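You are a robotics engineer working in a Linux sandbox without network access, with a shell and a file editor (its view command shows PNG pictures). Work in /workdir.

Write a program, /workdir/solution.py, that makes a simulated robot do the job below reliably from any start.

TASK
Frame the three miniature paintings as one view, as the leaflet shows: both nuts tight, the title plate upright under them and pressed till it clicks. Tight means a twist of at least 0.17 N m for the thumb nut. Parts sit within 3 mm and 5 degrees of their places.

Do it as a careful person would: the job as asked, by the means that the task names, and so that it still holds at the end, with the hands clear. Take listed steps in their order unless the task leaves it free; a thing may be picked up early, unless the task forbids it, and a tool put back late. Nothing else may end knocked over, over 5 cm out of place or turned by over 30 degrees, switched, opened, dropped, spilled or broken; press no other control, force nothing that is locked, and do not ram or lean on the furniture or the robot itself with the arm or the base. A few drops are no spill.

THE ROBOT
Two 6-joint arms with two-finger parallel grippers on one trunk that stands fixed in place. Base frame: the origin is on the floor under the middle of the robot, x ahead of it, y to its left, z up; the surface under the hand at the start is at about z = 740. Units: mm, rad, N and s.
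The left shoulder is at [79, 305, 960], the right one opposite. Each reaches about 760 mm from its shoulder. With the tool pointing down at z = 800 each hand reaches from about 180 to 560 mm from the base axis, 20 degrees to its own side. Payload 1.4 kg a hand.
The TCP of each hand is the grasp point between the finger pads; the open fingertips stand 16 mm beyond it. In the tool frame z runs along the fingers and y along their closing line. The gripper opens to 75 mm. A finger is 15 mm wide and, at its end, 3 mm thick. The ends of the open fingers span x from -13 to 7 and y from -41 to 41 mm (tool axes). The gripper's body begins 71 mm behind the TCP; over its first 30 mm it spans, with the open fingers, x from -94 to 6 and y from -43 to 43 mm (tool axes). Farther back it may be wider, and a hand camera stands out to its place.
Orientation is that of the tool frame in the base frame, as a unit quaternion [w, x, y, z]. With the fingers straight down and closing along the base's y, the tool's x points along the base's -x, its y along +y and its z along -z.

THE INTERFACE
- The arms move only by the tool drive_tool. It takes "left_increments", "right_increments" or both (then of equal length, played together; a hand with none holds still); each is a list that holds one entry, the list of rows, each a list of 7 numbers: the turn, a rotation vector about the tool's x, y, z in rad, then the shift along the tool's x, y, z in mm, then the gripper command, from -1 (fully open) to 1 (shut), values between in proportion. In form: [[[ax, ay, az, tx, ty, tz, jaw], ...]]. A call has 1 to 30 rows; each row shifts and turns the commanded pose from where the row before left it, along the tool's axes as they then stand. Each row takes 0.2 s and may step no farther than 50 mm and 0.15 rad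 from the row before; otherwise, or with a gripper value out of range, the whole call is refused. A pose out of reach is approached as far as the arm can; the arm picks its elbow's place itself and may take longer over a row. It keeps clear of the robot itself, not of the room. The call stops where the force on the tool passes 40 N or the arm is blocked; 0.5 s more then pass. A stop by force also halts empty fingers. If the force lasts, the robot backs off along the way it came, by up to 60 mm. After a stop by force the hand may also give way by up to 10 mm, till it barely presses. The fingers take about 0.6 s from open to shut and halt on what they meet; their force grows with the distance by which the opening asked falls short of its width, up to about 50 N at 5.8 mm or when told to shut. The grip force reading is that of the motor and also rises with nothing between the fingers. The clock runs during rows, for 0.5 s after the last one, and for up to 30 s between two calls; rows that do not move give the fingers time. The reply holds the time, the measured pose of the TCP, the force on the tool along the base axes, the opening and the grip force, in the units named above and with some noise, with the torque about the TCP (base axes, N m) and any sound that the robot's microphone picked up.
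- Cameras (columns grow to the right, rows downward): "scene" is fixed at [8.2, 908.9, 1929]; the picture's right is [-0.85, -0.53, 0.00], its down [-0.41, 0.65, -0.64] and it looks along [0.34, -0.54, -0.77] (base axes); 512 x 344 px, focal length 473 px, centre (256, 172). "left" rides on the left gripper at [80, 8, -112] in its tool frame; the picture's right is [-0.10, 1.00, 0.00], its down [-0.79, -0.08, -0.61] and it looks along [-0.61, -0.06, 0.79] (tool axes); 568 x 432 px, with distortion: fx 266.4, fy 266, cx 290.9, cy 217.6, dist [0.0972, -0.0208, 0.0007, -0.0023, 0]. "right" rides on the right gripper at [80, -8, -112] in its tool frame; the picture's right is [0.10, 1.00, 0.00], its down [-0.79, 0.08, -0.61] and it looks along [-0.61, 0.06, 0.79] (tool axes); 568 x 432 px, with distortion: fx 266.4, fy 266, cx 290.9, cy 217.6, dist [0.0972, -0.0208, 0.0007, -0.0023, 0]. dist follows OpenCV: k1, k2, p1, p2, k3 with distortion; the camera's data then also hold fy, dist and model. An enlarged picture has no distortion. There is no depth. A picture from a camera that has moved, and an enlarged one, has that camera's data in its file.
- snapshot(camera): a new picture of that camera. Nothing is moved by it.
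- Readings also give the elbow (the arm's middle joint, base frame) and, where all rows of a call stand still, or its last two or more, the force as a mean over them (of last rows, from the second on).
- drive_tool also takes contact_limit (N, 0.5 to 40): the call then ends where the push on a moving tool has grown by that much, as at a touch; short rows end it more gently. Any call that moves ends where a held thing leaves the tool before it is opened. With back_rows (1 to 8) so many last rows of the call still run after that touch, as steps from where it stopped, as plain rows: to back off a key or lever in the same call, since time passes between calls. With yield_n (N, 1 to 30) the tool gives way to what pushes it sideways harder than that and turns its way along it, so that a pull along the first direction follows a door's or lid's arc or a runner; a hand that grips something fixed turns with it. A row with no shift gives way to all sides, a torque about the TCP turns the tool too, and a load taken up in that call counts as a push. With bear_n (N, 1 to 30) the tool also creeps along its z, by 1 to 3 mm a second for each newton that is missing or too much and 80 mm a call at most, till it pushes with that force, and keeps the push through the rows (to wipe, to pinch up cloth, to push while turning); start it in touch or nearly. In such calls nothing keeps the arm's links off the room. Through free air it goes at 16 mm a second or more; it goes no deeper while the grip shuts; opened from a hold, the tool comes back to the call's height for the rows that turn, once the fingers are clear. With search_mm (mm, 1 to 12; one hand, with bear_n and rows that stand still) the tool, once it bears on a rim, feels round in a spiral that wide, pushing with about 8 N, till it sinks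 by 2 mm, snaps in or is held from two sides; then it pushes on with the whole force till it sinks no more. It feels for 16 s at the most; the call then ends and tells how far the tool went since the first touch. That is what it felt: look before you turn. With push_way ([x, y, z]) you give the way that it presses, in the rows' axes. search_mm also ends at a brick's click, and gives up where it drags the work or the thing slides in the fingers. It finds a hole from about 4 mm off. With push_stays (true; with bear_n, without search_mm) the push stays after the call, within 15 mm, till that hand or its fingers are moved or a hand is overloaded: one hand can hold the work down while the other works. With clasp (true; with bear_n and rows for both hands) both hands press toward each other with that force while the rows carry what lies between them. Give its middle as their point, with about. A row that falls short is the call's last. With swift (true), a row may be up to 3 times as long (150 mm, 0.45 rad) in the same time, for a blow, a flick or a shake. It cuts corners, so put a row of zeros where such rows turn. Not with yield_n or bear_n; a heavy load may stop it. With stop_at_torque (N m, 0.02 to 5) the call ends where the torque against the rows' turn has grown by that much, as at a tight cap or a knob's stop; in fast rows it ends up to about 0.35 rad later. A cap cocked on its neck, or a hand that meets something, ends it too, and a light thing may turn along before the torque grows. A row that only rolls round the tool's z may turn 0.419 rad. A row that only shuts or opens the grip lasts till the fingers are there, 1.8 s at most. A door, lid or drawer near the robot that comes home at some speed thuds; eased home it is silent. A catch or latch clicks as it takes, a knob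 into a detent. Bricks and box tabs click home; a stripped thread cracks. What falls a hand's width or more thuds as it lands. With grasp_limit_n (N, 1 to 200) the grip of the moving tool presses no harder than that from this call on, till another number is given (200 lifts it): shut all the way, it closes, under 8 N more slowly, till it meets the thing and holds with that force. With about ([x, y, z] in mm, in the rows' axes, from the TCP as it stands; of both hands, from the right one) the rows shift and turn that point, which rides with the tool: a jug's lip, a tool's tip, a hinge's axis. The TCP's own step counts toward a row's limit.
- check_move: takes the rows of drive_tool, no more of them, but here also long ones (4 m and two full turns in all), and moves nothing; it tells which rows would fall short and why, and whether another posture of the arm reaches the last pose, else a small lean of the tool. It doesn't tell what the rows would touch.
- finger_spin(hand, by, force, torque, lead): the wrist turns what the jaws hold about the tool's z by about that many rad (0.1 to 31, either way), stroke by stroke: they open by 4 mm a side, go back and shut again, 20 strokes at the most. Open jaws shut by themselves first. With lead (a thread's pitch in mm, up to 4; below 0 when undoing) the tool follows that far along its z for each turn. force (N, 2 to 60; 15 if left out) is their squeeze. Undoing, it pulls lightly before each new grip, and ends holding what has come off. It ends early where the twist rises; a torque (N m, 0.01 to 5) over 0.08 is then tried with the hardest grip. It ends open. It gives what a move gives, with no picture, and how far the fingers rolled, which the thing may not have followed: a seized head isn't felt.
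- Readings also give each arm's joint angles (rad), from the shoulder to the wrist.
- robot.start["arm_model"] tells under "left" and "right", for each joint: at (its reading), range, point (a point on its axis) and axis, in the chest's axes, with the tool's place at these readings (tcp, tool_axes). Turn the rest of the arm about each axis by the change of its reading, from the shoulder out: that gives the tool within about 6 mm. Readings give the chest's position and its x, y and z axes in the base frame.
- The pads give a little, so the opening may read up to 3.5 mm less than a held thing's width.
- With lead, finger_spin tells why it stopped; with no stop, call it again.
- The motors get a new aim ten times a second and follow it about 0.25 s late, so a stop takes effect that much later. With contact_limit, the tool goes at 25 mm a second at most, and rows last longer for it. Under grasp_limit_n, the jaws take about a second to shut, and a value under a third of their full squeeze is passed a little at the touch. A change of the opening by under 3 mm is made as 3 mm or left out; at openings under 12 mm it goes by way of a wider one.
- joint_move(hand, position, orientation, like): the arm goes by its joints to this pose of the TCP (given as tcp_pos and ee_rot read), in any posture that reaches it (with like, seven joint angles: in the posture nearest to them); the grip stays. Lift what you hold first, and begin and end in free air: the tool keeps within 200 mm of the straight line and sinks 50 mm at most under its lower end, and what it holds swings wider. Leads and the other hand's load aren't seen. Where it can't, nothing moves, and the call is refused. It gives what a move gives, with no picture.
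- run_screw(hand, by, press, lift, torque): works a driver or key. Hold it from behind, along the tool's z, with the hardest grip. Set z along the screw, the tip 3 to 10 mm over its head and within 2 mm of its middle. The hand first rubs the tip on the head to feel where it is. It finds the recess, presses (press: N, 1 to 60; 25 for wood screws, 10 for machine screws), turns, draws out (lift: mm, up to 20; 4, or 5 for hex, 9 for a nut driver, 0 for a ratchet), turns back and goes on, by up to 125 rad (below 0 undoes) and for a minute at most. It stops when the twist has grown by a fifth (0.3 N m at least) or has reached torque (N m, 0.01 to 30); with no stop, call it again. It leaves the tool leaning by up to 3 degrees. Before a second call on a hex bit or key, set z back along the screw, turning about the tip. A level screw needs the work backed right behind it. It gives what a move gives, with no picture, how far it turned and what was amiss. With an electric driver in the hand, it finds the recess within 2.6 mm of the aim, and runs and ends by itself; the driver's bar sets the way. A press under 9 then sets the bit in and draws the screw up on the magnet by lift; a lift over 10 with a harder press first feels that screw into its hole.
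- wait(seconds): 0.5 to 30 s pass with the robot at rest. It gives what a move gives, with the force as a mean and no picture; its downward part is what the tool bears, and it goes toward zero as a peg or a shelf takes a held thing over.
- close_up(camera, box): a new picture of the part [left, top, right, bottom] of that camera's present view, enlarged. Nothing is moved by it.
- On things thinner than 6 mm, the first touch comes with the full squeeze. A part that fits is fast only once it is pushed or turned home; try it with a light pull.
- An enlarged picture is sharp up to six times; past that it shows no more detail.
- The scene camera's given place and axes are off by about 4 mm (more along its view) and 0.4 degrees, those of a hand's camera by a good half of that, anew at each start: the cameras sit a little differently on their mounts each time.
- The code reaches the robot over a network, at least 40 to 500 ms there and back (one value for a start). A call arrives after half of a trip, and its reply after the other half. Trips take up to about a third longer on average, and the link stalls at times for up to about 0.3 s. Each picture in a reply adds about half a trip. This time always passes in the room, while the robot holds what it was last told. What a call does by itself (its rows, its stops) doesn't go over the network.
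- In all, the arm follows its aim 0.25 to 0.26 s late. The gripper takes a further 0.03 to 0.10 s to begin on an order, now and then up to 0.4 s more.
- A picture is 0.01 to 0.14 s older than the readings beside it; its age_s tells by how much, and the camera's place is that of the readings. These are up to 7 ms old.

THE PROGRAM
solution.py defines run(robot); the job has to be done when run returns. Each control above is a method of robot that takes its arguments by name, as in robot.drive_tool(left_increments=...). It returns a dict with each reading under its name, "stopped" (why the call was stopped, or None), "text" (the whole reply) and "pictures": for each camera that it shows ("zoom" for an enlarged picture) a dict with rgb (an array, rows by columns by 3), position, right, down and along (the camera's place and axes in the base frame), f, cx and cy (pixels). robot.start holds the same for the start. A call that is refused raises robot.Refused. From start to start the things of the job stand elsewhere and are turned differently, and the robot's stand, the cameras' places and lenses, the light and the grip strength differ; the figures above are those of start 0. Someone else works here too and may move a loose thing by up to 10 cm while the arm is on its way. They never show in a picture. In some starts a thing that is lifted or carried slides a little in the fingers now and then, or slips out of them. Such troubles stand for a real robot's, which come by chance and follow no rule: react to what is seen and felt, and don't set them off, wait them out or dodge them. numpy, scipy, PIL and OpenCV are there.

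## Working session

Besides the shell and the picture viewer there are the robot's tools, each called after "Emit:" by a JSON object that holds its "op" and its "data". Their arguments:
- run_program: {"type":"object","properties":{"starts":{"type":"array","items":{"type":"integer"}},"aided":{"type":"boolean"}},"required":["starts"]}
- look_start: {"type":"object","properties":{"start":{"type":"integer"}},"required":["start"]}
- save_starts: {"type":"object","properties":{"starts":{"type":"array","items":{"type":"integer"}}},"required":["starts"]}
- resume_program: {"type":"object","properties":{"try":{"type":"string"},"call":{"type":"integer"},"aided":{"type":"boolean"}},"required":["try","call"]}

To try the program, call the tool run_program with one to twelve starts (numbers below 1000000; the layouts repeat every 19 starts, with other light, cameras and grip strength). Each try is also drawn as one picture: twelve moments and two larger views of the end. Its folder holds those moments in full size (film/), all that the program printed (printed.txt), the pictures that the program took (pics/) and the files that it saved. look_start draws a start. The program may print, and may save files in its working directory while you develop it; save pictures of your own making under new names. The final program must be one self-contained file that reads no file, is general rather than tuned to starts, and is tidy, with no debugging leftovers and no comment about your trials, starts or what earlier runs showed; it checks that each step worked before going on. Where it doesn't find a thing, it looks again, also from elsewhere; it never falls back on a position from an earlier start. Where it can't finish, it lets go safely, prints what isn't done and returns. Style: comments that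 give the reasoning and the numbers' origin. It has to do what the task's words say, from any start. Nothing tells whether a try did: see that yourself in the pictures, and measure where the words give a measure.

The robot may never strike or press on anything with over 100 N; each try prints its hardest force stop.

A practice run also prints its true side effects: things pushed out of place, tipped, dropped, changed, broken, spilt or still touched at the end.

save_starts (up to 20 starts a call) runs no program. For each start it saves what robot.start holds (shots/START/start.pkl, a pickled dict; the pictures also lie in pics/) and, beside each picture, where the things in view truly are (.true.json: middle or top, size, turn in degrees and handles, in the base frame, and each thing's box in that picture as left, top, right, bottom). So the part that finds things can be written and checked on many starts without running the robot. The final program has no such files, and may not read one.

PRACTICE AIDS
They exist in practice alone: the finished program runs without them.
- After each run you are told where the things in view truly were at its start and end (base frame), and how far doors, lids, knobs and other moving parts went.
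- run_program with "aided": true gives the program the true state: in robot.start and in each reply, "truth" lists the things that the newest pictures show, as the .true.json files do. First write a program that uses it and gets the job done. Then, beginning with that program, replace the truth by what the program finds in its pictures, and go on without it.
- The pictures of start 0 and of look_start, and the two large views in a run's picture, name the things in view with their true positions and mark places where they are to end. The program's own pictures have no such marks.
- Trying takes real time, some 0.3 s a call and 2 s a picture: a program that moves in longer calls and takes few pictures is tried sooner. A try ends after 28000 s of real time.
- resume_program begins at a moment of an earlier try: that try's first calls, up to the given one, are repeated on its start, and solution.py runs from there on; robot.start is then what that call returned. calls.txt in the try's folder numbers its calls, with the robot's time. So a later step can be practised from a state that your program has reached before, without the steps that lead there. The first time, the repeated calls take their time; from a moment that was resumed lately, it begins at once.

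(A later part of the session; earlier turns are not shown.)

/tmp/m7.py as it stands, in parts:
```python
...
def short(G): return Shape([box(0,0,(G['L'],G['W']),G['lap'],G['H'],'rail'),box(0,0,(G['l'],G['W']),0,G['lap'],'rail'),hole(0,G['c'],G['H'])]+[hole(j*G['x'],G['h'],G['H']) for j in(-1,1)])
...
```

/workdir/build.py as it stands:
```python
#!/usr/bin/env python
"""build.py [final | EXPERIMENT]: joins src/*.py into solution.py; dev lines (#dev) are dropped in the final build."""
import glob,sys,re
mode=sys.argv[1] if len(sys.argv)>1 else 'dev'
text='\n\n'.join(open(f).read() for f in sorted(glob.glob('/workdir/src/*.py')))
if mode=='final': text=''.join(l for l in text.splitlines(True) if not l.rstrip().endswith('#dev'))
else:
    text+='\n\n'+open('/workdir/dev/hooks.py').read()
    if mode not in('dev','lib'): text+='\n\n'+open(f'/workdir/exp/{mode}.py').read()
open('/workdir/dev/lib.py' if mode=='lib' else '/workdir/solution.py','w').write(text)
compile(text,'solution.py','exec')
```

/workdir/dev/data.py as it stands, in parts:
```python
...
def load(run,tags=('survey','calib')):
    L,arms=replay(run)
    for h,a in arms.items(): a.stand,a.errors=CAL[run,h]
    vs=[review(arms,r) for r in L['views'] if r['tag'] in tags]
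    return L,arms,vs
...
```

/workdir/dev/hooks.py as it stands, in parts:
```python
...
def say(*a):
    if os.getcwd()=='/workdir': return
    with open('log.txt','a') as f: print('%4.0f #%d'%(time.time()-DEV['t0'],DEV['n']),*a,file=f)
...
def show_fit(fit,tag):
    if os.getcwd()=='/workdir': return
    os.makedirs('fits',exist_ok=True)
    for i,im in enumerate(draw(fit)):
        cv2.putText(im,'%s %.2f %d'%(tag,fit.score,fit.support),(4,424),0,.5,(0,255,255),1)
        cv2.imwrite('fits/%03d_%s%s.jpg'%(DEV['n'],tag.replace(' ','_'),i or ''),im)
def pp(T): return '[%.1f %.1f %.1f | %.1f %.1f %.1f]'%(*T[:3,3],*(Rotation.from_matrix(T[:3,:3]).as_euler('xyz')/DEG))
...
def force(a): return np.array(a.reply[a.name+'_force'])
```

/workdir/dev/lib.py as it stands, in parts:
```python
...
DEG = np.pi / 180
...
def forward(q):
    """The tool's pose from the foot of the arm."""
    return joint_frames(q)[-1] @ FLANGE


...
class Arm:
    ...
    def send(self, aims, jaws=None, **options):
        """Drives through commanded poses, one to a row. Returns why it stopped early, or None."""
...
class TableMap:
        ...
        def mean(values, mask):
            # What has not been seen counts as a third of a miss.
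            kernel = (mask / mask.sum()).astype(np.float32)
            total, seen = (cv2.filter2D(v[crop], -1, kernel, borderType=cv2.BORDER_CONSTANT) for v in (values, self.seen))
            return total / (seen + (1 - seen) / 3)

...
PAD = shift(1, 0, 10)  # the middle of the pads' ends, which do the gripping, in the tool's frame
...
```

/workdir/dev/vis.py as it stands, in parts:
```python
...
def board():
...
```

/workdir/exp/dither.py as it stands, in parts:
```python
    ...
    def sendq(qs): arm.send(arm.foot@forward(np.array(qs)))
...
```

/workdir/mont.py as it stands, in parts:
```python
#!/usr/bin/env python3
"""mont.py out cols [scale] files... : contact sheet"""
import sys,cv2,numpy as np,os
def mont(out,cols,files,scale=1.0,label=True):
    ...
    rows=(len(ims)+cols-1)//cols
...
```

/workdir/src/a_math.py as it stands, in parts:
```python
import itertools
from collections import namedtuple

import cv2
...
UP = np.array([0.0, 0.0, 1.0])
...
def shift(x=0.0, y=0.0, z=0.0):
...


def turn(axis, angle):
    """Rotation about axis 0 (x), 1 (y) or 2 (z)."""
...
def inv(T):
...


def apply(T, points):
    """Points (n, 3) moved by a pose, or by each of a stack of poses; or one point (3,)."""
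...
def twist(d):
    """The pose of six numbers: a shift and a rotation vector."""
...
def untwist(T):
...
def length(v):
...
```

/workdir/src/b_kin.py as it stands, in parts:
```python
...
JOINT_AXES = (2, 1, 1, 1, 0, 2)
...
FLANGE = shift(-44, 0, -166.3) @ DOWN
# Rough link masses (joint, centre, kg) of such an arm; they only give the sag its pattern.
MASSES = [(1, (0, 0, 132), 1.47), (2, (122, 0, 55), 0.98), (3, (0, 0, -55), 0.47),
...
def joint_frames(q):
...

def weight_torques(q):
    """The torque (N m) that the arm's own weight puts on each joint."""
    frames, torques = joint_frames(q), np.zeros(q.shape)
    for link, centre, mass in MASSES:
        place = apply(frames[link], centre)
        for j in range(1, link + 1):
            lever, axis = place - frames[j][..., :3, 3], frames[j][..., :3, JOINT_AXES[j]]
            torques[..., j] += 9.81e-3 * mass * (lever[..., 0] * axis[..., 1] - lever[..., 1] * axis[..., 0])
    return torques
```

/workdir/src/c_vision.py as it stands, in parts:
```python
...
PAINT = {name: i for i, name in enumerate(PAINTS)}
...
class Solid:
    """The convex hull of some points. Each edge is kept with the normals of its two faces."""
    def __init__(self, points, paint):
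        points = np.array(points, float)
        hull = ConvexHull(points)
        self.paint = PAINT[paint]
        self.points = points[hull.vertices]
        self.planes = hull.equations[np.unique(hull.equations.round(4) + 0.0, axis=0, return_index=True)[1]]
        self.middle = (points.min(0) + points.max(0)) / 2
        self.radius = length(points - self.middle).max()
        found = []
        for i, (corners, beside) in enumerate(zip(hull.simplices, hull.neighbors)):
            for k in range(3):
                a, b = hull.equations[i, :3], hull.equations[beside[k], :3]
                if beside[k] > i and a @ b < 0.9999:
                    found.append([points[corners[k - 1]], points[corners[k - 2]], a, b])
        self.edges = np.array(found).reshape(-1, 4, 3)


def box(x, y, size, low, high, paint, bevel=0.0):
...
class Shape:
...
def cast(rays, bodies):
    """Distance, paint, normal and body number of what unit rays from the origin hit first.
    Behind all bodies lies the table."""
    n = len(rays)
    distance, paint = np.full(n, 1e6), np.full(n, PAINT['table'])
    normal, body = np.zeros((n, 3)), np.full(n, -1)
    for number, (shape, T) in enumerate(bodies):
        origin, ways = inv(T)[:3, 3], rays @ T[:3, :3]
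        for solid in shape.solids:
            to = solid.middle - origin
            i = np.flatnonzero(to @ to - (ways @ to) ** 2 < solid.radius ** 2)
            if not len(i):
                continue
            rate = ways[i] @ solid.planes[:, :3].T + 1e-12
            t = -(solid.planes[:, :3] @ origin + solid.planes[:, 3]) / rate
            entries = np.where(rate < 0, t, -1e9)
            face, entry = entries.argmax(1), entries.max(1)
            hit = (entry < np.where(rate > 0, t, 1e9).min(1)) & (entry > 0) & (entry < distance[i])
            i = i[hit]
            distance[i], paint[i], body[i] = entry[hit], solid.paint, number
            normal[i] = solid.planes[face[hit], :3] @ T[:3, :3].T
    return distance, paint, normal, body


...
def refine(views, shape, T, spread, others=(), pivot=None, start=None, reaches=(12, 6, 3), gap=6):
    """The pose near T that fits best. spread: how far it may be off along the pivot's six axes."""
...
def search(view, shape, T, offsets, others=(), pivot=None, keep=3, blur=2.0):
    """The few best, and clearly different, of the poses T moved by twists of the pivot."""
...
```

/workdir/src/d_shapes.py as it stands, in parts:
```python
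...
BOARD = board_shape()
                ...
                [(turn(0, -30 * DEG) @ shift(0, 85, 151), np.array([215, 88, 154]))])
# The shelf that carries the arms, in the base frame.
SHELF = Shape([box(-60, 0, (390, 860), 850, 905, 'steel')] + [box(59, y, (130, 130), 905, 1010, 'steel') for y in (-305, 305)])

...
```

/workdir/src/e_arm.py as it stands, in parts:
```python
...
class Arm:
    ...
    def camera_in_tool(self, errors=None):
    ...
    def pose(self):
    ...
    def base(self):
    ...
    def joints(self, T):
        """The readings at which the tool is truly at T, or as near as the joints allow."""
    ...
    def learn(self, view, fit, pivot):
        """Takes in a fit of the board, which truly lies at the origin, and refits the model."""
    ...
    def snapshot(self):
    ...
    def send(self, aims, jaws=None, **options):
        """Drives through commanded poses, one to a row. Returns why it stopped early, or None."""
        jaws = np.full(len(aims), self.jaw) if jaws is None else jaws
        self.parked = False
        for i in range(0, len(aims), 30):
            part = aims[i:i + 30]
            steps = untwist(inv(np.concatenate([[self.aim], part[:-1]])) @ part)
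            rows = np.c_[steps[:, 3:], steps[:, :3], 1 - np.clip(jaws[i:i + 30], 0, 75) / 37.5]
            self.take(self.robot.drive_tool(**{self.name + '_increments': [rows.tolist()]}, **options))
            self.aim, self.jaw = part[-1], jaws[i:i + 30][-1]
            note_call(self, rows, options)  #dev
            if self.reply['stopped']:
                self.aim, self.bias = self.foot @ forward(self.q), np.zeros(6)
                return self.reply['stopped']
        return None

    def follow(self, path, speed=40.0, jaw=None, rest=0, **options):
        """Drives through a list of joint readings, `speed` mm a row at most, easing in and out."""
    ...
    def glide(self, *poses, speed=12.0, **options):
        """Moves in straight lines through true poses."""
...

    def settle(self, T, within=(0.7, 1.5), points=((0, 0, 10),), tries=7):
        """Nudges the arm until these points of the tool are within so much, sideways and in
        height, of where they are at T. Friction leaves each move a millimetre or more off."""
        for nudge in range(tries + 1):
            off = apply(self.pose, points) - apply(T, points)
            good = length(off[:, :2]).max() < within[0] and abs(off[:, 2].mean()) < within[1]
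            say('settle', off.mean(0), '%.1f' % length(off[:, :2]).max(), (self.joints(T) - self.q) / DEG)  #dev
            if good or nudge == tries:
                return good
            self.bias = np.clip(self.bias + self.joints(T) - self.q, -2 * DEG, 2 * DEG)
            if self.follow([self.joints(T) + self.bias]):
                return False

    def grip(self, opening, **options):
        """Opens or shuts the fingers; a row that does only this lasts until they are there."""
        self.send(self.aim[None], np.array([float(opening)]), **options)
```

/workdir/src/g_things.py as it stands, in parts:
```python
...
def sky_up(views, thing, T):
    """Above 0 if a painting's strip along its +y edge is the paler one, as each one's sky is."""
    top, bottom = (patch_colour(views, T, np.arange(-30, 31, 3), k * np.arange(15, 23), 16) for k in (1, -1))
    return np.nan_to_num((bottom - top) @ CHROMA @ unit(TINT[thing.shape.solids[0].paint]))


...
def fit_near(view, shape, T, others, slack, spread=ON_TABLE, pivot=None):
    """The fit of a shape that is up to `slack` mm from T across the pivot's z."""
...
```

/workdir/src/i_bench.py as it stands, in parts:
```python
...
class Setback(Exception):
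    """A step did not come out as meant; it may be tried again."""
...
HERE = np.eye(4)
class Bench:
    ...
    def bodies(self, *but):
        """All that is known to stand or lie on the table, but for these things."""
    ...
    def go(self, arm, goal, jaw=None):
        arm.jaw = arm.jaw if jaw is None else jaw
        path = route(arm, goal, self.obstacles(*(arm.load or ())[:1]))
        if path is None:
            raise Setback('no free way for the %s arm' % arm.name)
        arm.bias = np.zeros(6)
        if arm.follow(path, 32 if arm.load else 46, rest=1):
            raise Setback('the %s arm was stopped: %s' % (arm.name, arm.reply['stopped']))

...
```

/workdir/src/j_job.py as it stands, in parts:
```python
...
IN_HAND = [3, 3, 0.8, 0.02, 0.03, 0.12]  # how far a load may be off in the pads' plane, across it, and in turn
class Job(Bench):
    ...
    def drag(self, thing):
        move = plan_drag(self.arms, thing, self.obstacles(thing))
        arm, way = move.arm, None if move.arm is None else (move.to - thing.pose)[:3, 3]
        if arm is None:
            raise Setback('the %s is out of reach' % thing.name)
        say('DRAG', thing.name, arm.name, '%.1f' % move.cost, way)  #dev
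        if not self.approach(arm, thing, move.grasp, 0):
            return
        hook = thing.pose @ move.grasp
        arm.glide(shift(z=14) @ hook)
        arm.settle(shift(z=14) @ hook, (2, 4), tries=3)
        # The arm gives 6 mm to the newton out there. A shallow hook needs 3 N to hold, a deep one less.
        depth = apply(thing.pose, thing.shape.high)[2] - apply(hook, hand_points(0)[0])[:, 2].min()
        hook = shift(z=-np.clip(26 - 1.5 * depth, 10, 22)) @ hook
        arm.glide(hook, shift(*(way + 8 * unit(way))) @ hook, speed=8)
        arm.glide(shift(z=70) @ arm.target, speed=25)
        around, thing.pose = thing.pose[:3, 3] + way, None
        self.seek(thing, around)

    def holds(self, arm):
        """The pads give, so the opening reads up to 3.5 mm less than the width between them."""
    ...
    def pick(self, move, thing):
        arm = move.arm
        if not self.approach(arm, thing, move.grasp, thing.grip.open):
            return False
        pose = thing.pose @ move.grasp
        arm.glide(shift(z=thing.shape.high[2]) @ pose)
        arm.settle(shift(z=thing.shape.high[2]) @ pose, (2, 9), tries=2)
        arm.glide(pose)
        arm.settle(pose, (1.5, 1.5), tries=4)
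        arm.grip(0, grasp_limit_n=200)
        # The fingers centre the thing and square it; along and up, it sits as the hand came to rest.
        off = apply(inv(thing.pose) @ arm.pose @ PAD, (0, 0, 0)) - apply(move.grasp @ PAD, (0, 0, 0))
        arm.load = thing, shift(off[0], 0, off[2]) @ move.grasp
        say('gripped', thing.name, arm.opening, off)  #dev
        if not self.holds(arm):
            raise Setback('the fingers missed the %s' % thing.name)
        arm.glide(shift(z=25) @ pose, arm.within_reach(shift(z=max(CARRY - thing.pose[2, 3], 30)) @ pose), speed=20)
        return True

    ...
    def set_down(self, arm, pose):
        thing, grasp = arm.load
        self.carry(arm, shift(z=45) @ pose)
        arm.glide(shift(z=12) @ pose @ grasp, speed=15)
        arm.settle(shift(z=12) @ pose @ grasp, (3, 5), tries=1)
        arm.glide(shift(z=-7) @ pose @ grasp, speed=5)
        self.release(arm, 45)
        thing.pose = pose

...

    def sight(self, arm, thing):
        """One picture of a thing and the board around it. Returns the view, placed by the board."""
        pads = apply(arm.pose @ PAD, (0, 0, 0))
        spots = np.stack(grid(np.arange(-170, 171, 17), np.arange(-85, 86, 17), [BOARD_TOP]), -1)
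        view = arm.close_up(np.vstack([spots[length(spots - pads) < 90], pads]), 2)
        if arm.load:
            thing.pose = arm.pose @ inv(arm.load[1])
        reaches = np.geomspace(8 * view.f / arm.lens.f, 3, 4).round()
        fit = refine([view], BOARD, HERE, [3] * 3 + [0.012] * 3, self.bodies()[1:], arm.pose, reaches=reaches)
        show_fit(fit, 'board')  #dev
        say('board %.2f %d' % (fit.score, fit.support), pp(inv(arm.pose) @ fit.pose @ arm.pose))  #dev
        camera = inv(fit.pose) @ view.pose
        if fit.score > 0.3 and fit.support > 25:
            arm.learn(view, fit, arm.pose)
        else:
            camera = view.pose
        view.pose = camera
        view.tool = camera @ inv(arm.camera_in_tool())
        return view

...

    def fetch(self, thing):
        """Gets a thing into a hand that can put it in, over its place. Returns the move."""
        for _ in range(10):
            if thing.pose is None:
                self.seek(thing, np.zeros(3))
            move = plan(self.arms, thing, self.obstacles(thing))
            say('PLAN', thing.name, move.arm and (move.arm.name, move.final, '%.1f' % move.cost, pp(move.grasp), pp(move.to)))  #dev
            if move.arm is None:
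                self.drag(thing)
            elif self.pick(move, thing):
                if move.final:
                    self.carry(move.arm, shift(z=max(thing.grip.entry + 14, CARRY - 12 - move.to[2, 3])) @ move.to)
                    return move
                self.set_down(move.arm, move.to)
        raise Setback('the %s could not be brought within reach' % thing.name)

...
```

Emit:
{"op": "run_program", "data": {"starts": [1,6], "aided": true}}

```text
start 1: the program crashed; ended at 12 s after 7 calls; force stops 0; side effects: none; picture: runs/018_start1/film.png
truly, at the start (base frame, mm): miniature painting middle [496.0, 177.0, 748.0], turned 128.0 degrees; miniature painting middle [329.0, -387.0, 748.0], turned -122.0 degrees; miniature painting middle [286.0, 35.0, 748.0], turned 93.0 degrees; marked long frame rail middle [636.0, -600.0, 750.0], turned 165.0 degrees; long frame rail middle [581.0, 272.0, 750.0], turned 92.0 degrees; short frame rail middle [784.0, 187.0, 750.0], turned 116.0 degrees; short frame rail middle [702.0, -459.0, 750.0], turned -129.0 degrees; thumb nut middle [462.0, 382.0, 747.0], turned -116.0 degrees; thumb nut middle [563.0, 66.0, 747.0], turned -12.0 degrees; title plate middle [511.0, -467.0, 755.0], turned -85.0 degrees; backing board middle [480.0, -150.0, 767.0], turned -90.0 degrees; plate rest middle [511.0, -467.0, 748.0], turned -85.0 degrees; leaflet middle [786.0, -147.0, 873.0], turned -93.0 degrees
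truly, at the end (base frame, mm): miniature painting middle [496.0, 177.0, 748.0], turned 128.0 degrees; miniature painting middle [329.0, -387.0, 748.0], turned -122.0 degrees; miniature painting middle [286.0, 35.0, 748.0], turned 93.0 degrees; marked long frame rail middle [636.0, -600.0, 750.0], turned 165.0 degrees; long frame rail middle [581.0, 272.0, 750.0], turned 92.0 degrees; short frame rail middle [702.0, -459.0, 750.0], turned -129.0 degrees; thumb nut middle [462.0, 382.0, 747.0], turned -116.0 degrees; thumb nut middle [563.0, 66.0, 747.0], turned -12.0 degrees; title plate middle [511.0, -467.0, 755.0], turned -85.0 degrees; backing board middle [480.0, -150.0, 767.0], turned -90.0 degrees; plate rest middle [511.0, -467.0, 748.0], turned -85.0 degrees; leaflet middle [786.0, -147.0, 873.0], turned -93.0 degrees
Traceback (most recent call last):
  File "solution.py", line 1625, in run
    sendq([pre+bias]*2+list(np.linspace(pre,q,n+1)[1:]+bias))
    ~~~~~^^^^^^^^^^^^^^^^^^^^^^^^^^^^^^^^^^^^^^^^^^^^^^^^^^^^
  File "solution.py", line 1615, in sendq
    def sendq(qs): arm.send(arm.foot@forward(np.array(qs)))
                   ~~~~~~~~^^^^^^^^^^^^^^^^^^^^^^^^^^^^^^^^
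  File "solution.py", line 651, in send
    self.take(self.robot.drive_tool(**{self.name + '_increments': [rows.tolist()]}, **options))
              ~~~~~~~~~~~~~~~~~~~~~^^^^^^^^^^^^^^^^^^^^^^^^^^^^^^^^^^^^^^^^^^^^^^^^^^^^^^^^^^^
  File "solution.py", line 1558, in f
    DEV['n']+=1; r=getattr(s._r,k)(**a)
                   ~~~~~~~~~~~~~~~^^^^^
Refused: row 1 steps farther than a row can; nothing moved

start 6: the program crashed; ended at 14 s after 7 calls; force stops 0; side effects: none; picture: runs/018_start6/film.png
truly, at the start (base frame, mm): miniature painting middle [297.0, 70.0, 748.0], turned 145.0 degrees; miniature painting middle [250.0, -362.0, 748.0], turned 68.0 degrees; miniature painting middle [612.0, 150.0, 748.0], turned 4.0 degrees; marked long frame rail middle [528.0, -493.0, 750.0], turned 87.0 degrees; long frame rail middle [694.0, 397.0, 750.0], turned -99.0 degrees; short frame rail middle [577.0, 326.0, 750.0], turned -80.0 degrees; short frame rail middle [617.0, -408.0, 750.0], turned -108.0 degrees; thumb nut middle [299.0, 359.0, 747.0], turned -127.0 degrees; thumb nut middle [339.0, 239.0, 747.0], turned -166.0 degrees; title plate middle [469.0, -352.0, 755.0], turned -94.0 degrees; backing board middle [480.0, -50.0, 767.0], turned -90.0 degrees; plate rest middle [469.0, -352.0, 748.0], turned -94.0 degrees
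truly, at the end (base frame, mm): miniature painting middle [297.0, 70.0, 748.0], turned 145.0 degrees; miniature painting middle [250.0, -362.0, 748.0], turned 68.0 degrees; miniature painting middle [612.0, 150.0, 748.0], turned 4.0 degrees; marked long frame rail middle [528.0, -493.0, 750.0], turned 87.0 degrees; long frame rail middle [694.0, 397.0, 750.0], turned -99.0 degrees; short frame rail middle [577.0, 326.0, 750.0], turned -80.0 degrees; short frame rail middle [617.0, -408.0, 750.0], turned -108.0 degrees; thumb nut middle [299.0, 359.0, 747.0], turned -127.0 degrees; thumb nut middle [339.0, 239.0, 747.0], turned -166.0 degrees; title plate middle [469.0, -352.0, 755.0], turned -94.0 degrees; backing board middle [480.0, -50.0, 767.0], turned -90.0 degrees; plate rest middle [469.0, -352.0, 748.0], turned -94.0 degrees; leaflet middle [795.0, -51.0, 873.0], turned -100.0 degrees
Traceback (most recent call last):
  File "solution.py", line 1625, in run
    sendq([pre+bias]*2+list(np.linspace(pre,q,n+1)[1:]+bias))
    ~~~~~^^^^^^^^^^^^^^^^^^^^^^^^^^^^^^^^^^^^^^^^^^^^^^^^^^^^
  File "solution.py", line 1615, in sendq
    def sendq(qs): arm.send(arm.foot@forward(np.array(qs)))
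                   ~~~~~~~~^^^^^^^^^^^^^^^^^^^^^^^^^^^^^^^^
  File "solution.py", line 651, in send
    self.take(self.robot.drive_tool(**{self.name + '_increments': [rows.tolist()]}, **options))
              ~~~~~~~~~~~~~~~~~~~~~^^^^^^^^^^^^^^^^^^^^^^^^^^^^^^^^^^^^^^^^^^^^^^^^^^^^^^^^^^^
  File "solution.py", line 1558, in f
    DEV['n']+=1; r=getattr(s._r,k)(**a)
                   ~~~~~~~~~~~~~~~^^^^^
Refused: row 1 steps farther than a row can; nothing moved
```

```bash
cd /workdir && cat > /tmp/k2.py <<'E'
from lib import *
out=sum([pickle.load(open(f'runs/{run}/dither.pkl','rb')) for run in ['018_start1','018_start6']],[])
for S in range(3):
    E=np.array([e for s,e in out if s==S]); E[...,:3]/=DEG
    for k in range(5): print(S,k,'rms',np.sqrt((E[:,k]**2).mean(0)),'mean',E[:,k].mean(0)[3:], 'change', np.sqrt(((E[:,k]-E[:,k-1])**2).mean(0))[2:])
E
./py /tmp/k2.py
```

```text
Traceback (most recent call last):
  File "/tmp/k2.py", line 2, in <module>
    out=sum([pickle.load(open(f'runs/{run}/dither.pkl','rb')) for run in ['018_start1','018_start6']],[])
                         ~~~~^^^^^^^^^^^^^^^^^^^^^^^^^^^^^^^
FileNotFoundError: [Errno 2] No such file or directory: 'runs/018_start1/dither.pkl'
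```

```bash
cd /workdir && python3 - <<'E'
s=open('exp/dither.py').read()
s=s.replace("                    sendq([pre+bias]*2","                    if trial==0: sendq([q])\n                    sendq([pre+bias]*2")
s=s.replace("def sendq(qs): arm.send(arm.foot@forward(np.array(qs)))","def sendq(qs): arm.send(arm.foot@forward(np.array(qs)))")
open('exp/dither.py','w').write(s)
E
./build.py dither
```

```text
(no output)
```

Emit:
{"op": "run_program", "data": {"starts": [1,6], "aided": true}}

```text
start 1: the program ran to its end; ended at 165 s after 110 calls; force stops 0; side effects: none; picture: runs/019_start1/film.png
truly, at the start (base frame, mm): miniature painting middle [496.0, 177.0, 748.0], turned 128.0 degrees; miniature painting middle [329.0, -387.0, 748.0], turned -122.0 degrees; miniature painting middle [286.0, 35.0, 748.0], turned 93.0 degrees; marked long frame rail middle [636.0, -600.0, 750.0], turned 165.0 degrees; long frame rail middle [581.0, 272.0, 750.0], turned 92.0 degrees; short frame rail middle [784.0, 187.0, 750.0], turned 116.0 degrees; short frame rail middle [702.0, -459.0, 750.0], turned -129.0 degrees; thumb nut middle [462.0, 382.0, 747.0], turned -116.0 degrees; thumb nut middle [563.0, 66.0, 747.0], turned -12.0 degrees; title plate middle [511.0, -467.0, 755.0], turned -85.0 degrees; backing board middle [480.0, -150.0, 767.0], turned -90.0 degrees; plate rest middle [511.0, -467.0, 748.0], turned -85.0 degrees; leaflet middle [786.0, -147.0, 873.0], turned -93.0 degrees
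truly, at the end (base frame, mm): miniature painting middle [496.0, 177.0, 748.0], turned 128.0 degrees; miniature painting middle [329.0, -387.0, 748.0], turned -122.0 degrees; miniature painting middle [286.0, 35.0, 748.0], turned 93.0 degrees; marked long frame rail middle [636.0, -600.0, 750.0], turned 165.0 degrees; long frame rail middle [581.0, 272.0, 750.0], turned 92.0 degrees; short frame rail middle [784.0, 187.0, 750.0], turned 116.0 degrees; short frame rail middle [702.0, -459.0, 750.0], turned -129.0 degrees; thumb nut middle [462.0, 382.0, 747.0], turned -116.0 degrees; thumb nut middle [563.0, 66.0, 747.0], turned -12.0 degrees; title plate middle [511.0, -467.0, 755.0], turned -85.0 degrees; backing board middle [480.0, -150.0, 767.0], turned -90.0 degrees; leaflet middle [786.0, -147.0, 873.0], turned -93.0 degrees; plate rest middle [511.0, -467.0, 748.0], turned -85.0 degrees

start 6: the program ran to its end; ended at 197 s after 110 calls; force stops 0; side effects: none; picture: runs/019_start6/film.png
truly, at the start (base frame, mm): miniature painting middle [297.0, 70.0, 748.0], turned 145.0 degrees; miniature painting middle [250.0, -362.0, 748.0], turned 68.0 degrees; miniature painting middle [612.0, 150.0, 748.0], turned 4.0 degrees; marked long frame rail middle [528.0, -493.0, 750.0], turned 87.0 degrees; long frame rail middle [694.0, 397.0, 750.0], turned -99.0 degrees; short frame rail middle [577.0, 326.0, 750.0], turned -80.0 degrees; short frame rail middle [617.0, -408.0, 750.0], turned -108.0 degrees; thumb nut middle [299.0, 359.0, 747.0], turned -127.0 degrees; thumb nut middle [339.0, 239.0, 747.0], turned -166.0 degrees; title plate middle [469.0, -352.0, 755.0], turned -94.0 degrees; backing board middle [480.0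, -50.0, 767.0], turned -90.0 degrees; plate rest middle [469.0, -352.0, 748.0], turned -94.0 degrees
truly, at the end (base frame, mm): miniature painting middle [297.0, 70.0, 748.0], turned 145.0 degrees; miniature painting middle [250.0, -362.0, 748.0], turned 68.0 degrees; miniature painting middle [612.0, 150.0, 748.0], turned 4.0 degrees; marked long frame rail middle [528.0, -493.0, 750.0], turned 87.0 degrees; long frame rail middle [694.0, 397.0, 750.0], turned -99.0 degrees; short frame rail middle [577.0, 326.0, 750.0], turned -80.0 degrees; short frame rail middle [617.0, -408.0, 750.0], turned -108.0 degrees; thumb nut middle [299.0, 359.0, 747.0], turned -127.0 degrees; thumb nut middle [339.0, 239.0, 747.0], turned -166.0 degrees; title plate middle [469.0, -352.0, 755.0], turned -94.0 degrees; backing board middle [480.0, -50.0, 767.0], turned -90.0 degrees; leaflet middle [795.0, -51.0, 873.0], turned -100.0 degrees; plate rest middle [469.0, -352.0, 748.0], turned -94.0 degrees
```

```bash
cd /workdir && sed -i 's/018_/019_/g' /tmp/k2.py; ./py /tmp/k2.py
```

```text
0 0 rms [0.24 0.41 0.14 0.96 0.86 2.37] mean [ 0.44 -0.26  2.14] change [0.19 1.56 1.19 2.2 ]
0 1 rms [0.15 0.21 0.12 0.63 0.78 1.01] mean [-0.01 -0.26  0.12] change [0.24 1.29 1.32 2.76]
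0 2 rms [0.15 0.21 0.12 0.94 0.83 1.1 ] mean [-0.32 -0.32 -0.26] change [0.19 1.35 1.45 1.9 ]
0 3 rms [0.21 0.21 0.13 1.22 0.82 1.3 ] mean [ 0.08 -0.18  0.45] change [0.1  0.92 0.69 1.65]
0 4 rms [0.16 0.17 0.1  0.84 0.77 0.83] mean [0.17 0.23 0.38] change [0.1  0.81 0.79 1.07]
1 0 rms [0.25 0.41 0.13 0.98 0.9  2.36] mean [ 0.08 -0.17  2.16] change [0.16 1.57 1.31 1.74]
1 1 rms [0.11 0.23 0.12 0.82 0.7  1.37] mean [-0.04  0.02 -0.52] change [0.21 1.6  1.24 3.4 ]
1 2 rms [0.12 0.19 0.12 0.9  0.97 1.1 ] mean [0.14 0.27 0.82] change [0.23 1.44 1.45 2.3 ]
1 3 rms [0.12 0.22 0.12 0.66 0.91 1.34] mean [ 0.14 -0.14  0.95] change [0.06 0.84 0.84 1.09]
1 4 rms [0.1  0.21 0.11 0.81 0.71 1.24] mean [ 0.14 -0.11  0.98] change [0.05 0.54 0.35 0.83]
2 0 rms [0.24 0.33 0.12 0.77 1.13 2.56] mean [ 0.62 -0.8   2.46] change [0.17 0.94 1.56 2.93]
2 1 rms [0.14 0.14 0.09 0.66 0.73 1.01] mean [ 0.03 -0.14  0.1 ] change [0.18 1.22 1.37 2.83]
2 2 rms [0.13 0.12 0.12 0.51 0.68 1.37] mean [-0.06  0.33 -0.37] change [0.16 1.02 1.16 2.03]
2 3 rms [0.16 0.12 0.12 0.78 0.62 0.99] mean [-0.26  0.08 -0.44] change [0.05 0.62 0.58 0.98]
2 4 rms [0.12 0.11 0.12 0.59 0.6  1.1 ] mean [-0.1   0.34 -0.17] change [0.09 0.93 0.62 0.87]
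```

```bash
cd /workdir && ./mont.py /tmp/a.jpg 2 runs/015_start15/fits/{088_board*,091_board*,117_board*,126_board*}; cat dev/geom2.py dev/data.py
```

```text
from lib import *
import sys; sys.path.insert(0,'/workdir')
from mont import mont
def nearest(shape,X):
    A,B=shape.edges[:,0],shape.edges[:,1]; d=B-A
    t=np.clip(((X[:,None]-A)*d).sum(2)/(d*d).sum(1),0,1); Q=A+t[...,None]*d
    k=((Q-X[:,None])**2).sum(2).argmin(1); return Q[np.arange(len(X)),k]
def fitgeom(make,G,keys,data,reaches=(10,6,4,3,3)):
    "data: dicts with views,T (prior),spread,others; cur is added"
    G=dict(G)
    for R in reaches:
        S=make(G); Sp=[make({**G,k:G[k]+.02}) for k in keys]; H=np.eye(len(keys))*.3; g=np.zeros(len(keys)); sc=[]
        for it in data:
            f=refine(it['views'],S,it['T'],it['spread'],it.get('others',()),start=it.get('cur'),reaches=(R,)); it['cur']=T=f.pose; it['fit']=f; sc.append(f.score)
            outs=[o for o in (Outline(v,S,T,it.get('others',()),5) for v in it['views']) if len(o.uv)]
            if not outs: continue
            K=np.concatenate([np.stack([((o.view.project(apply(T,nearest(s,o.points)))-o.view.project(apply(T,o.points)))*o.across).sum(1)/.02 for s in Sp],1) for o in outs])
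            J=np.concatenate([o.jacobian(T,T) for o in outs]); place,st=(np.concatenate(v) for v in zip(*[o.steps(R+3) for o in outs]))
            pull=st*np.exp(-.5*(place/max(R/2.5,1))**2); tot=pull.sum(1); res=(pull*place).sum(1)/(tot+1e-9); w=np.concatenate([o.weight for o in outs])*tot/(tot+.08)/4
            W=np.diag(np.array(it['spread'],float)**-2); d0=untwist(inv(it['T'])@T)
            A=np.linalg.inv((J.T*w)@J+W); Bm=(J.T*w)@K
            H+=(K.T*w)@K-Bm.T@A@Bm; g+=K.T@(w*res)-Bm.T@A@(J.T@(w*res)-W@d0)
        d=np.linalg.solve(H,g)*1.3
        for k,x in zip(keys,d): G[k]=G[k]+x
        print(R,'%.3f'%np.mean(sc),' '.join('%s=%.2f'%(k,G[k]) for k in keys))
    return G
import sys; sys.path.insert(0,'/workdir/dev')
from geom2 import *
import glob,lib
LAY=pickle.load(open('/workdir/dev/layouts.pkl','rb'))
BP={s:[t['centre'][:2] for t in LAY[s] if t['name']=='backing board'] for s in LAY}; BP[9]=[(530,-100)]; BP[0]=[(580,0)]; BP[12]=[(530,-150)]; BP[14]=[(530,0)]
CAL={}
for k in('011','012'): CAL.update(pickle.load(open(f'/workdir/dev/cal{k}.pkl','rb')))
RUNS=sorted({r for r,h in CAL})
def load(run,tags=('survey','calib')):
    L,arms=replay(run)
    for h,a in arms.items(): a.stand,a.errors=CAL[run,h]
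    vs=[review(arms,r) for r in L['views'] if r['tag'] in tags]
    return L,arms,vs
def truth(run):
    s=int(run.split('start')[1])%19; W=turn(2,np.pi/2)@shift(-BP[s][0][0],-BP[s][0][1],-740)
    return [(t['name'],W@shift(*t['centre'][:2],740)@turn(2,t['yaw']*DEG)) for t in LAY[s]]
PAL=np.array([(60,80,70),(255,255,255),(228,197,145),(170,60,40),(255,140,0),(255,255,0),(0,80,255),(0,255,0)],np.float32)
def map_image(M):
    im=(M.shares@PAL)[::-1,:,::-1].astype(np.uint8).copy(); im[M.seen[::-1]==0]=(40,0,40); return im
def px(M,p): return ((p[...,:2]-M.origin)/M.CELL*[1,-1]+[0,M.places.shape[0]-1])
def crops(fit,size=300,pad=12):
    out=[];k=0
    for o in fit.outlines:
        uv=o.view.project(apply(fit.pose,o.points)); c=(uv.min(0)+uv.max(0))/2; r=np.ptp(uv,axis=0).max()/2+pad; s=size/2/r
        A=np.array([[s,0,size/2-s*c[0]],[0,s,size/2-s*c[1]]]); im=cv2.warpAffine(np.asarray(o.view.picture['rgb'])[...,::-1].copy(),A,(size,size),flags=cv2.INTER_CUBIC)
        for p in uv:
            cv2.circle(im,tuple(int(round(x*16)) for x in A@[*p,1]),24,(255,0,255) if fit.hits[k]>.25 else (0,0,255),-1,cv2.LINE_AA,4); k+=1
        out.append(im)
    return out
```

View /tmp/a.jpg

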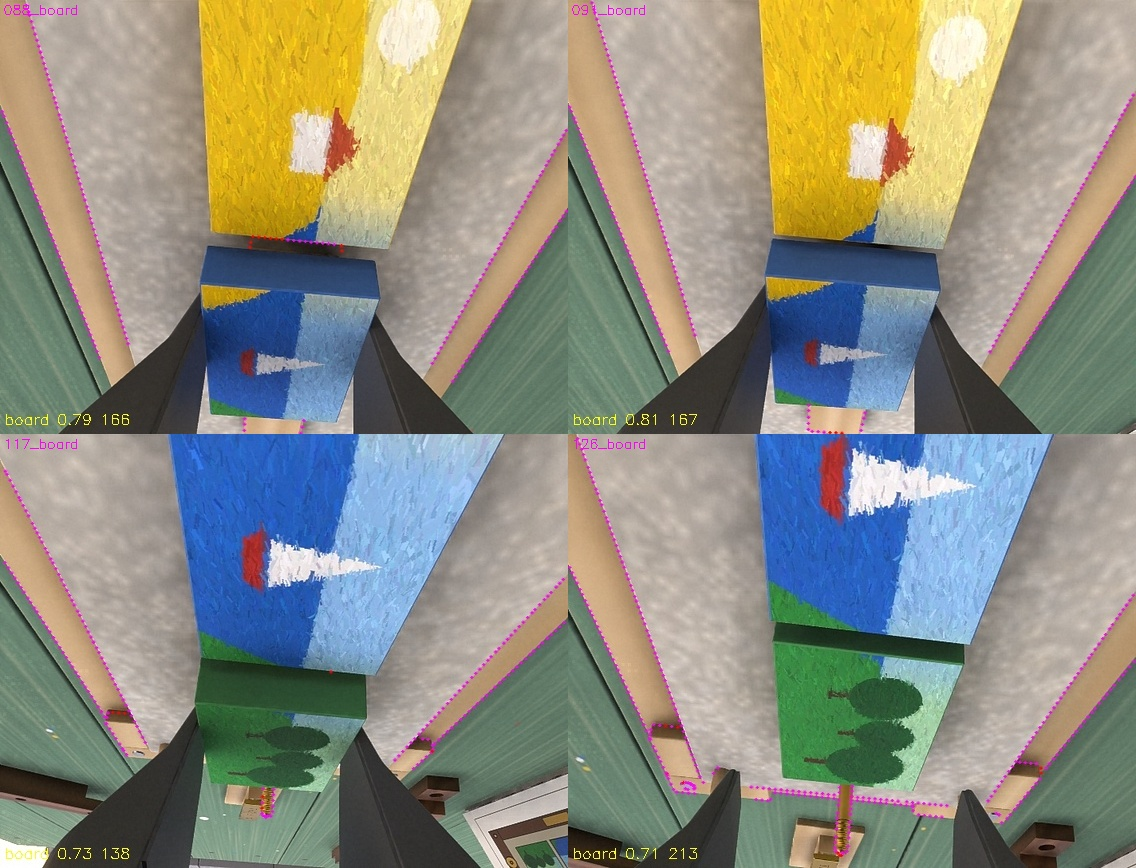

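```bash
cd /workdir && python3 - <<'E'
import re
def sub(path,a,b,n=1):
    s=open(path).read(); assert a in s,(path,a); open(path,'w').write(s.replace(a,b,n))
sub('src/c_vision.py',"        self.paint = PAINT[paint]\n","        self.paint = paint\n")
sub('src/c_vision.py',"entry[hit], solid.paint, number","entry[hit], PAINT[solid.paint], number")
sub('src/g_things.py',"TINT[thing.shape.solids[0].paint]","TINT[PAINT[thing.colours[0]]]")
sub('src/d_shapes.py',"""# The shelf that carries the arms, in the base frame.
SHELF = Shape([box(-60, 0, (390, 860), 850, 905, 'steel')] + [box(59, y, (130, 130), 905, 1010, 'steel') for y in (-305, 305)])""",
"""# The shelf that carries the arms, in the base frame, with the 30 mm around it that the robot keeps free.
SHELF = Shape([box(-45, 0, (420, 900), 822, 925, 'steel')] + [box(59, y, (130, 130), 905, 1010, 'steel') for y in (-305, 305)])""")
sub('src/b_kin.py',"def weight_torques(q):",'''def force_torques(q, point, force):
    """The joint torques (N m) with which a point of the tool exerts a force."""
    place = apply(forward(q), point)
    return np.array([np.cross(T[:3, axis], place - T[:3, 3]) @ force for T, axis in zip(joint_frames(q), JOINT_AXES)]) / 1000


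def weight_torques(q):''')
sub('src/b_kin.py',"# Rough link masses","STIFFNESS = np.array([80, 80, 80, 10, 10, 10])  # N m to the rad, from how far the joints trail under load\n# Rough link masses")
s=open('src/e_arm.py').read()
a=s.index("    def settle(");b=s.index("    def grip(")
s=s[:a]+'''    def miss(self, T, points):
        """How far points of the tool are from where they are at T: the most sideways, and each in height."""
        off = apply(self.pose, points) - apply(T, points)
        return length(off[:, :2]).max(), off[:, 2]

    def arrive(self, T, within, points=((0, 0, 10),), tries=4):
        """Comes down to T until these points of the tool are within so much, sideways and in height.
        Joints stick and then jump, so small nudges do not work. Coming down anew each time, they
        trail alike each time, and a further descent has none of them to turn round."""
        for attempt in range(tries):
            if self.glide(shift(z=10) @ T, T, speed=5):
                return False
            aside, up = self.miss(T, points)
            say('arrive', (apply(self.pose, points) - apply(T, points)).mean(0), '%.1f' % aside)  #dev
            if aside < within[0] and abs(up.mean()) < within[1]:
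                return True
            if attempt + 1 < tries:
                self.bias = np.clip(self.bias + (0.7 if attempt else 1) * (self.joints(T) - self.q), -2 * DEG, 2 * DEG)
        return False

    def push(self, T, force, point=(0, 0, 10), sway=0.0):
        """Pushes straight down with a point of a tool that is held up at T, swaying by so many mm.
        Merely aiming lower would push outward, too, by half as much and more, and that jams."""
        q, angle = self.joints(T), np.arange(12) * np.pi / 3
        lean = force_torques(q, point, self.base[:3, :3].T @ -UP * force) / STIFFNESS
        circle = shift(sway * np.cos(angle), sway * np.sin(angle)) @ T @ turn(2, sway / 250 * np.cos(angle * 1.5))
        path = np.vstack([q + lean / 2] + [self.joints(circle) + lean] * (sway > 0) + [q + lean] * 2)
        return self.send(self.foot @ forward(path + self.bias))

    def relax(self):
        """Stops pushing, so that the hand stays where it is when it lets go."""
        self.follow([self.q + self.bias / 2])

'''+s[b:]
s=s.replace("""        for i in range(0, len(aims), 30):
            part = aims[i:i + 30]
""","""        aims = np.concatenate([[self.aim], aims])
        steps = untwist(inv(aims[:-1]) @ aims[1:])
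        counts = (np.maximum(length(steps[:, :3]) / 49, length(steps[:, 3:]) / 0.147) + 1).astype(int)  # a row's limits
        aims = np.concatenate([a @ twist(np.arange(1, n + 1)[:, None] / n * step) for a, step, n in zip(aims, steps, counts)])
        jaws = np.repeat(jaws, counts)
        for i in range(0, len(aims), 30):
            part = aims[i:i + 30]
""")
s=s.replace("""            if self.reply['stopped']:
                self.aim, self.bias = self.foot @ forward(self.q), np.zeros(6)
                return self.reply['stopped']
""","""            short = re.search(r'out of reach.*short by ([\\d.]+) mm', self.reply['text'])
            trouble = self.reply['stopped'] or (short and float(short[1]) > 4 and short[0])
            if trouble:  # the next rows then count from where the arm got to
                self.aim, self.bias = self.foot @ forward(self.q), np.zeros(6)
                return trouble
""")
open('src/e_arm.py','w').write(s)
sub('src/a_math.py',"import itertools\n","import itertools\nimport re\n")
sub('src/i_bench.py',"""        if arm.follow(path, 32 if arm.load else 46, rest=1):
            raise Setback('the %s arm was stopped: %s' % (arm.name, arm.reply['stopped']))""","""        trouble = arm.follow(path, 32 if arm.load else 46, rest=1)
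        if trouble:
            raise Setback('the %s arm was stopped: %s' % (arm.name, trouble))""")
s=open('src/j_job.py').read()
s=s.replace("""        arm.glide(shift(z=14) @ hook)
        arm.settle(shift(z=14) @ hook, (2, 4), tries=3)
""","""        arm.arrive(shift(z=14) @ hook, (2, 4), tries=3)
""")
s=s.replace("""        arm.glide(shift(z=thing.shape.high[2]) @ pose)
        arm.settle(shift(z=thing.shape.high[2]) @ pose, (2, 9), tries=2)
        arm.glide(pose)
        arm.settle(pose, (1.5, 1.5), tries=4)
""","""        arm.arrive(shift(z=thing.shape.high[2]) @ pose, (1.8, 2), tries=3)
        arm.glide(pose, speed=6)
        aside, up = arm.miss(pose, [PAD[:3, 3]])
        if abs(up[0]) > 1.6 or aside > 3:
            arm.arrive(pose, (2.5, 1.6), tries=3)
""")
s=s.replace("""        arm.glide(shift(z=12) @ pose @ grasp, speed=15)
        arm.settle(shift(z=12) @ pose @ grasp, (3, 5), tries=1)
        arm.glide(shift(z=-7) @ pose @ grasp, speed=5)
""","""        arm.arrive(shift(z=10) @ pose @ grasp, (3, 3), tries=2)
        arm.glide(shift(z=-4) @ pose @ grasp, speed=5)
        arm.relax()
""")
a=s.index("    def sight(");b=s.index("    def fetch(")
s=s[:a]+'''    def sight(self, arm):
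        """A picture whose camera is placed by the frame as far as it is built."""
        view, placed = arm.snapshot(), [t for t in self.things.values() if t.placed]
        if arm.load:
            arm.load[0].pose = arm.pose @ inv(arm.load[1])
        frame = Shape(BOARD.solids + [Solid(apply(t.pose, s.points), s.paint) for t in placed for s in t.shape.solids])
        fit = refine([view], frame, HERE, [2.5] * 3 + [0.01] * 3, self.bodies(*placed)[1:], arm.pose, reaches=(9, 6, 4, 3), gap=5)
        show_fit(fit, 'board')  #dev
        say('board %.2f %d' % (fit.score, fit.support), pp(inv(arm.pose) @ fit.pose @ arm.pose))  #dev
        if fit.score > 0.3 and fit.support > 25:
            arm.learn(view, fit, arm.pose)
            view.pose = inv(fit.pose) @ view.pose
        view.tool = view.pose @ inv(arm.camera_in_tool())
        return view

    def measure(self, arm, goal):
        """Sees how the load lies in the fingers and over the board. Returns the pose, as the
        arm reckons it, at which the tool would have the load at its goal; and the load's pose."""
        thing, grasp = arm.load
        view = self.sight(arm)
        fit = fit_near(view, thing.shape, view.tool @ inv(grasp), self.bodies(thing), 4, IN_HAND, view.tool @ PAD @ turn(0, np.pi / 2))
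        show_fit(fit, 'held ' + thing.name)  #dev
        say('held %.2f %d' % (fit.score, fit.support), pp(grasp @ inv(view.tool) @ fit.pose), 'to goal', pp(inv(goal) @ fit.pose))  #dev
        if fit.score < 0.25:
            raise Setback('the %s was not seen in the fingers' % thing.name)
        arm.load, thing.pose = (thing, inv(fit.pose) @ view.tool), fit.pose
        return arm.pose @ inv(view.tool) @ goal @ arm.load[1], fit.pose

    @staticmethod
    def guides(arm):
        """The points of the load that meet its guides, in the tool's frame."""
        return apply(inv(arm.load[1]), [(x, 0, 0) for x in arm.load[0].grip.guides])

    def line_up(self, arm, goal):
        """Brings the load to just over what guides it. Returns the tool's pose for the seat."""
        over = shift(z=arm.load[0].grip.entry + 3)
        for look in range(4):
            seat = self.measure(arm, goal)[0]
            aside, up = arm.miss(over @ seat, self.guides(arm))
            if look and aside < 0.7 + 0.25 * look and abs(up).max() < 3:
                break
            arm.arrive(over @ seat, (0.9, 1.8), self.guides(arm), 3)
        return seat

    def lower(self, arm, goal):
        """Lowers the load onto its guides and down to its seat. True if it got there."""
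        thing = arm.load[0]
        entry = thing.grip.entry
        for attempt in range(5):
            seat = self.line_up(arm, goal)
            for level in np.linspace(entry - 6, 0, int(entry / 10) + 2 - (entry < 8)):
                arm.glide(shift(z=level) @ seat, speed=3)
                up = arm.miss(seat, self.guides(arm))[1]
                say('level', level, apply(arm.pose, self.guides(arm)) - apply(seat, self.guides(arm)), force(arm))  #dev
                for force_n, sway in (3, 2), (5, 4):
                    if up.max() > level + 2:
                        arm.push(shift(z=arm.miss(seat, [PAD[:3, 3]])[1][0]) @ seat, force_n, sway=sway)
                        up = arm.miss(seat, self.guides(arm))[1]
                        say('pushed', apply(arm.pose, self.guides(arm)) - apply(seat, self.guides(arm)), force(arm))  #dev
                if up.max() > level + 3:
                    break
            else:
                arm.push(seat, 3)
            if not self.holds(arm):
                raise Setback('the %s slipped out' % thing.name)
            arm.relax()
            up = apply(inv(goal) @ self.measure(arm, goal)[1], [(x, 0, 0) for x in thing.grip.guides])[:, 2]
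            say('heights', up)  #dev
            if up.max() < min(entry - 4, 5):
                return True
            arm.glide(shift(z=entry + 6) @ seat, speed=8)
        return False

    def seated(self, arm, thing, goal):
        """Looks whether a thing that was let go lies in its place."""
        thing.pose = goal
        view = self.sight(arm)
        fit = fit_near(view, thing.shape, goal, self.bodies(thing), 3, [2, 2, 4, 0.06, 0.06, 0.03])
        show_fit(fit, 'seated ' + thing.name)  #dev
        say('SEATED', thing.name, '%.2f %d' % (fit.score, fit.support), pp(inv(goal) @ fit.pose))  #dev
        if fit.score > 0.3 and length(apply(fit.pose, thing.shape.corners) - apply(goal, thing.shape.corners)).max() < 3.5:
            return True
        thing.pose = fit.pose
        return False

'''+s[b:]
open('src/j_job.py','w').write(s)
E
grep -n "settle" src/*.py; ./build.py frame; ls runs/015_start15/state runs/015_start1/state; echo /workdir/runs/015_start15/state/100_blue_painting.pkl > dev/resume.txt
```

```text
src/c_vision.py:244:        # Each point is drawn to the steps near it; "near" narrows as the fit settles.
runs/015_start1/state:
042_survey.pkl
076_yellow_painting.pkl
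106_blue_painting.pkl

runs/015_start15/state:
042_survey.pkl
066_yellow_painting.pkl
100_blue_painting.pkl
```

Emit:
{"op": "resume_program", "data": {"try": "015_start15", "call": 100, "aided": true}}

```text
start 15: the program ran to its end; ended at 458 s after 166 calls; force stops 0; side effects: none; picture: runs/020_start15/film.png
truly, at the start (base frame, mm): miniature painting middle [373.0, 78.0, 748.0], turned -53.0 degrees; miniature painting middle [518.0, -558.0, 748.0], turned -18.0 degrees; miniature painting middle [360.0, 210.0, 748.0], turned 71.0 degrees; marked long frame rail middle [596.0, -537.0, 750.0], turned -90.0 degrees; long frame rail middle [527.0, 268.0, 750.0], turned 90.0 degrees; short frame rail middle [250.0, 11.0, 750.0], turned -136.0 degrees; short frame rail middle [297.0, -461.0, 750.0], turned 146.0 degrees; thumb nut middle [461.0, 32.0, 747.0], turned -99.0 degrees; thumb nut middle [474.0, 211.0, 747.0], turned -16.0 degrees; title plate middle [473.0, -446.0, 755.0], turned -95.0 degrees; plate rest middle [473.0, -446.0, 748.0], turned -95.0 degrees; backing board middle [480.0, -200.0, 767.0], turned -90.0 degrees
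truly, at the end (base frame, mm): miniature painting middle [480.0, -123.0, 763.0], turned -90.0 degrees; miniature painting middle [479.0, -199.0, 763.0], turned -90.0 degrees; miniature painting middle [479.0, -275.0, 763.0], turned -90.0 degrees; marked long frame rail middle [425.0, -199.0, 765.0], turned 90.0 degrees; long frame rail middle [534.0, -200.0, 765.0], turned 90.0 degrees; short frame rail middle [480.0, -60.0, 765.0], turned 0.0 degrees; short frame rail middle [480.0, -340.0, 765.0], turned 180.0 degrees; thumb nut middle [461.0, 32.0, 747.0], turned -99.0 degrees; thumb nut middle [474.0, 211.0, 747.0], turned -16.0 degrees; title plate middle [473.0, -446.0, 755.0], turned -95.0 degrees; plate rest middle [473.0, -446.0, 748.0], turned -95.0 degrees; backing board middle [479.0, -200.0, 767.0], turned -90.0 degrees; leaflet middle [766.0, -255.0, 873.0], turned -98.0 degrees
```

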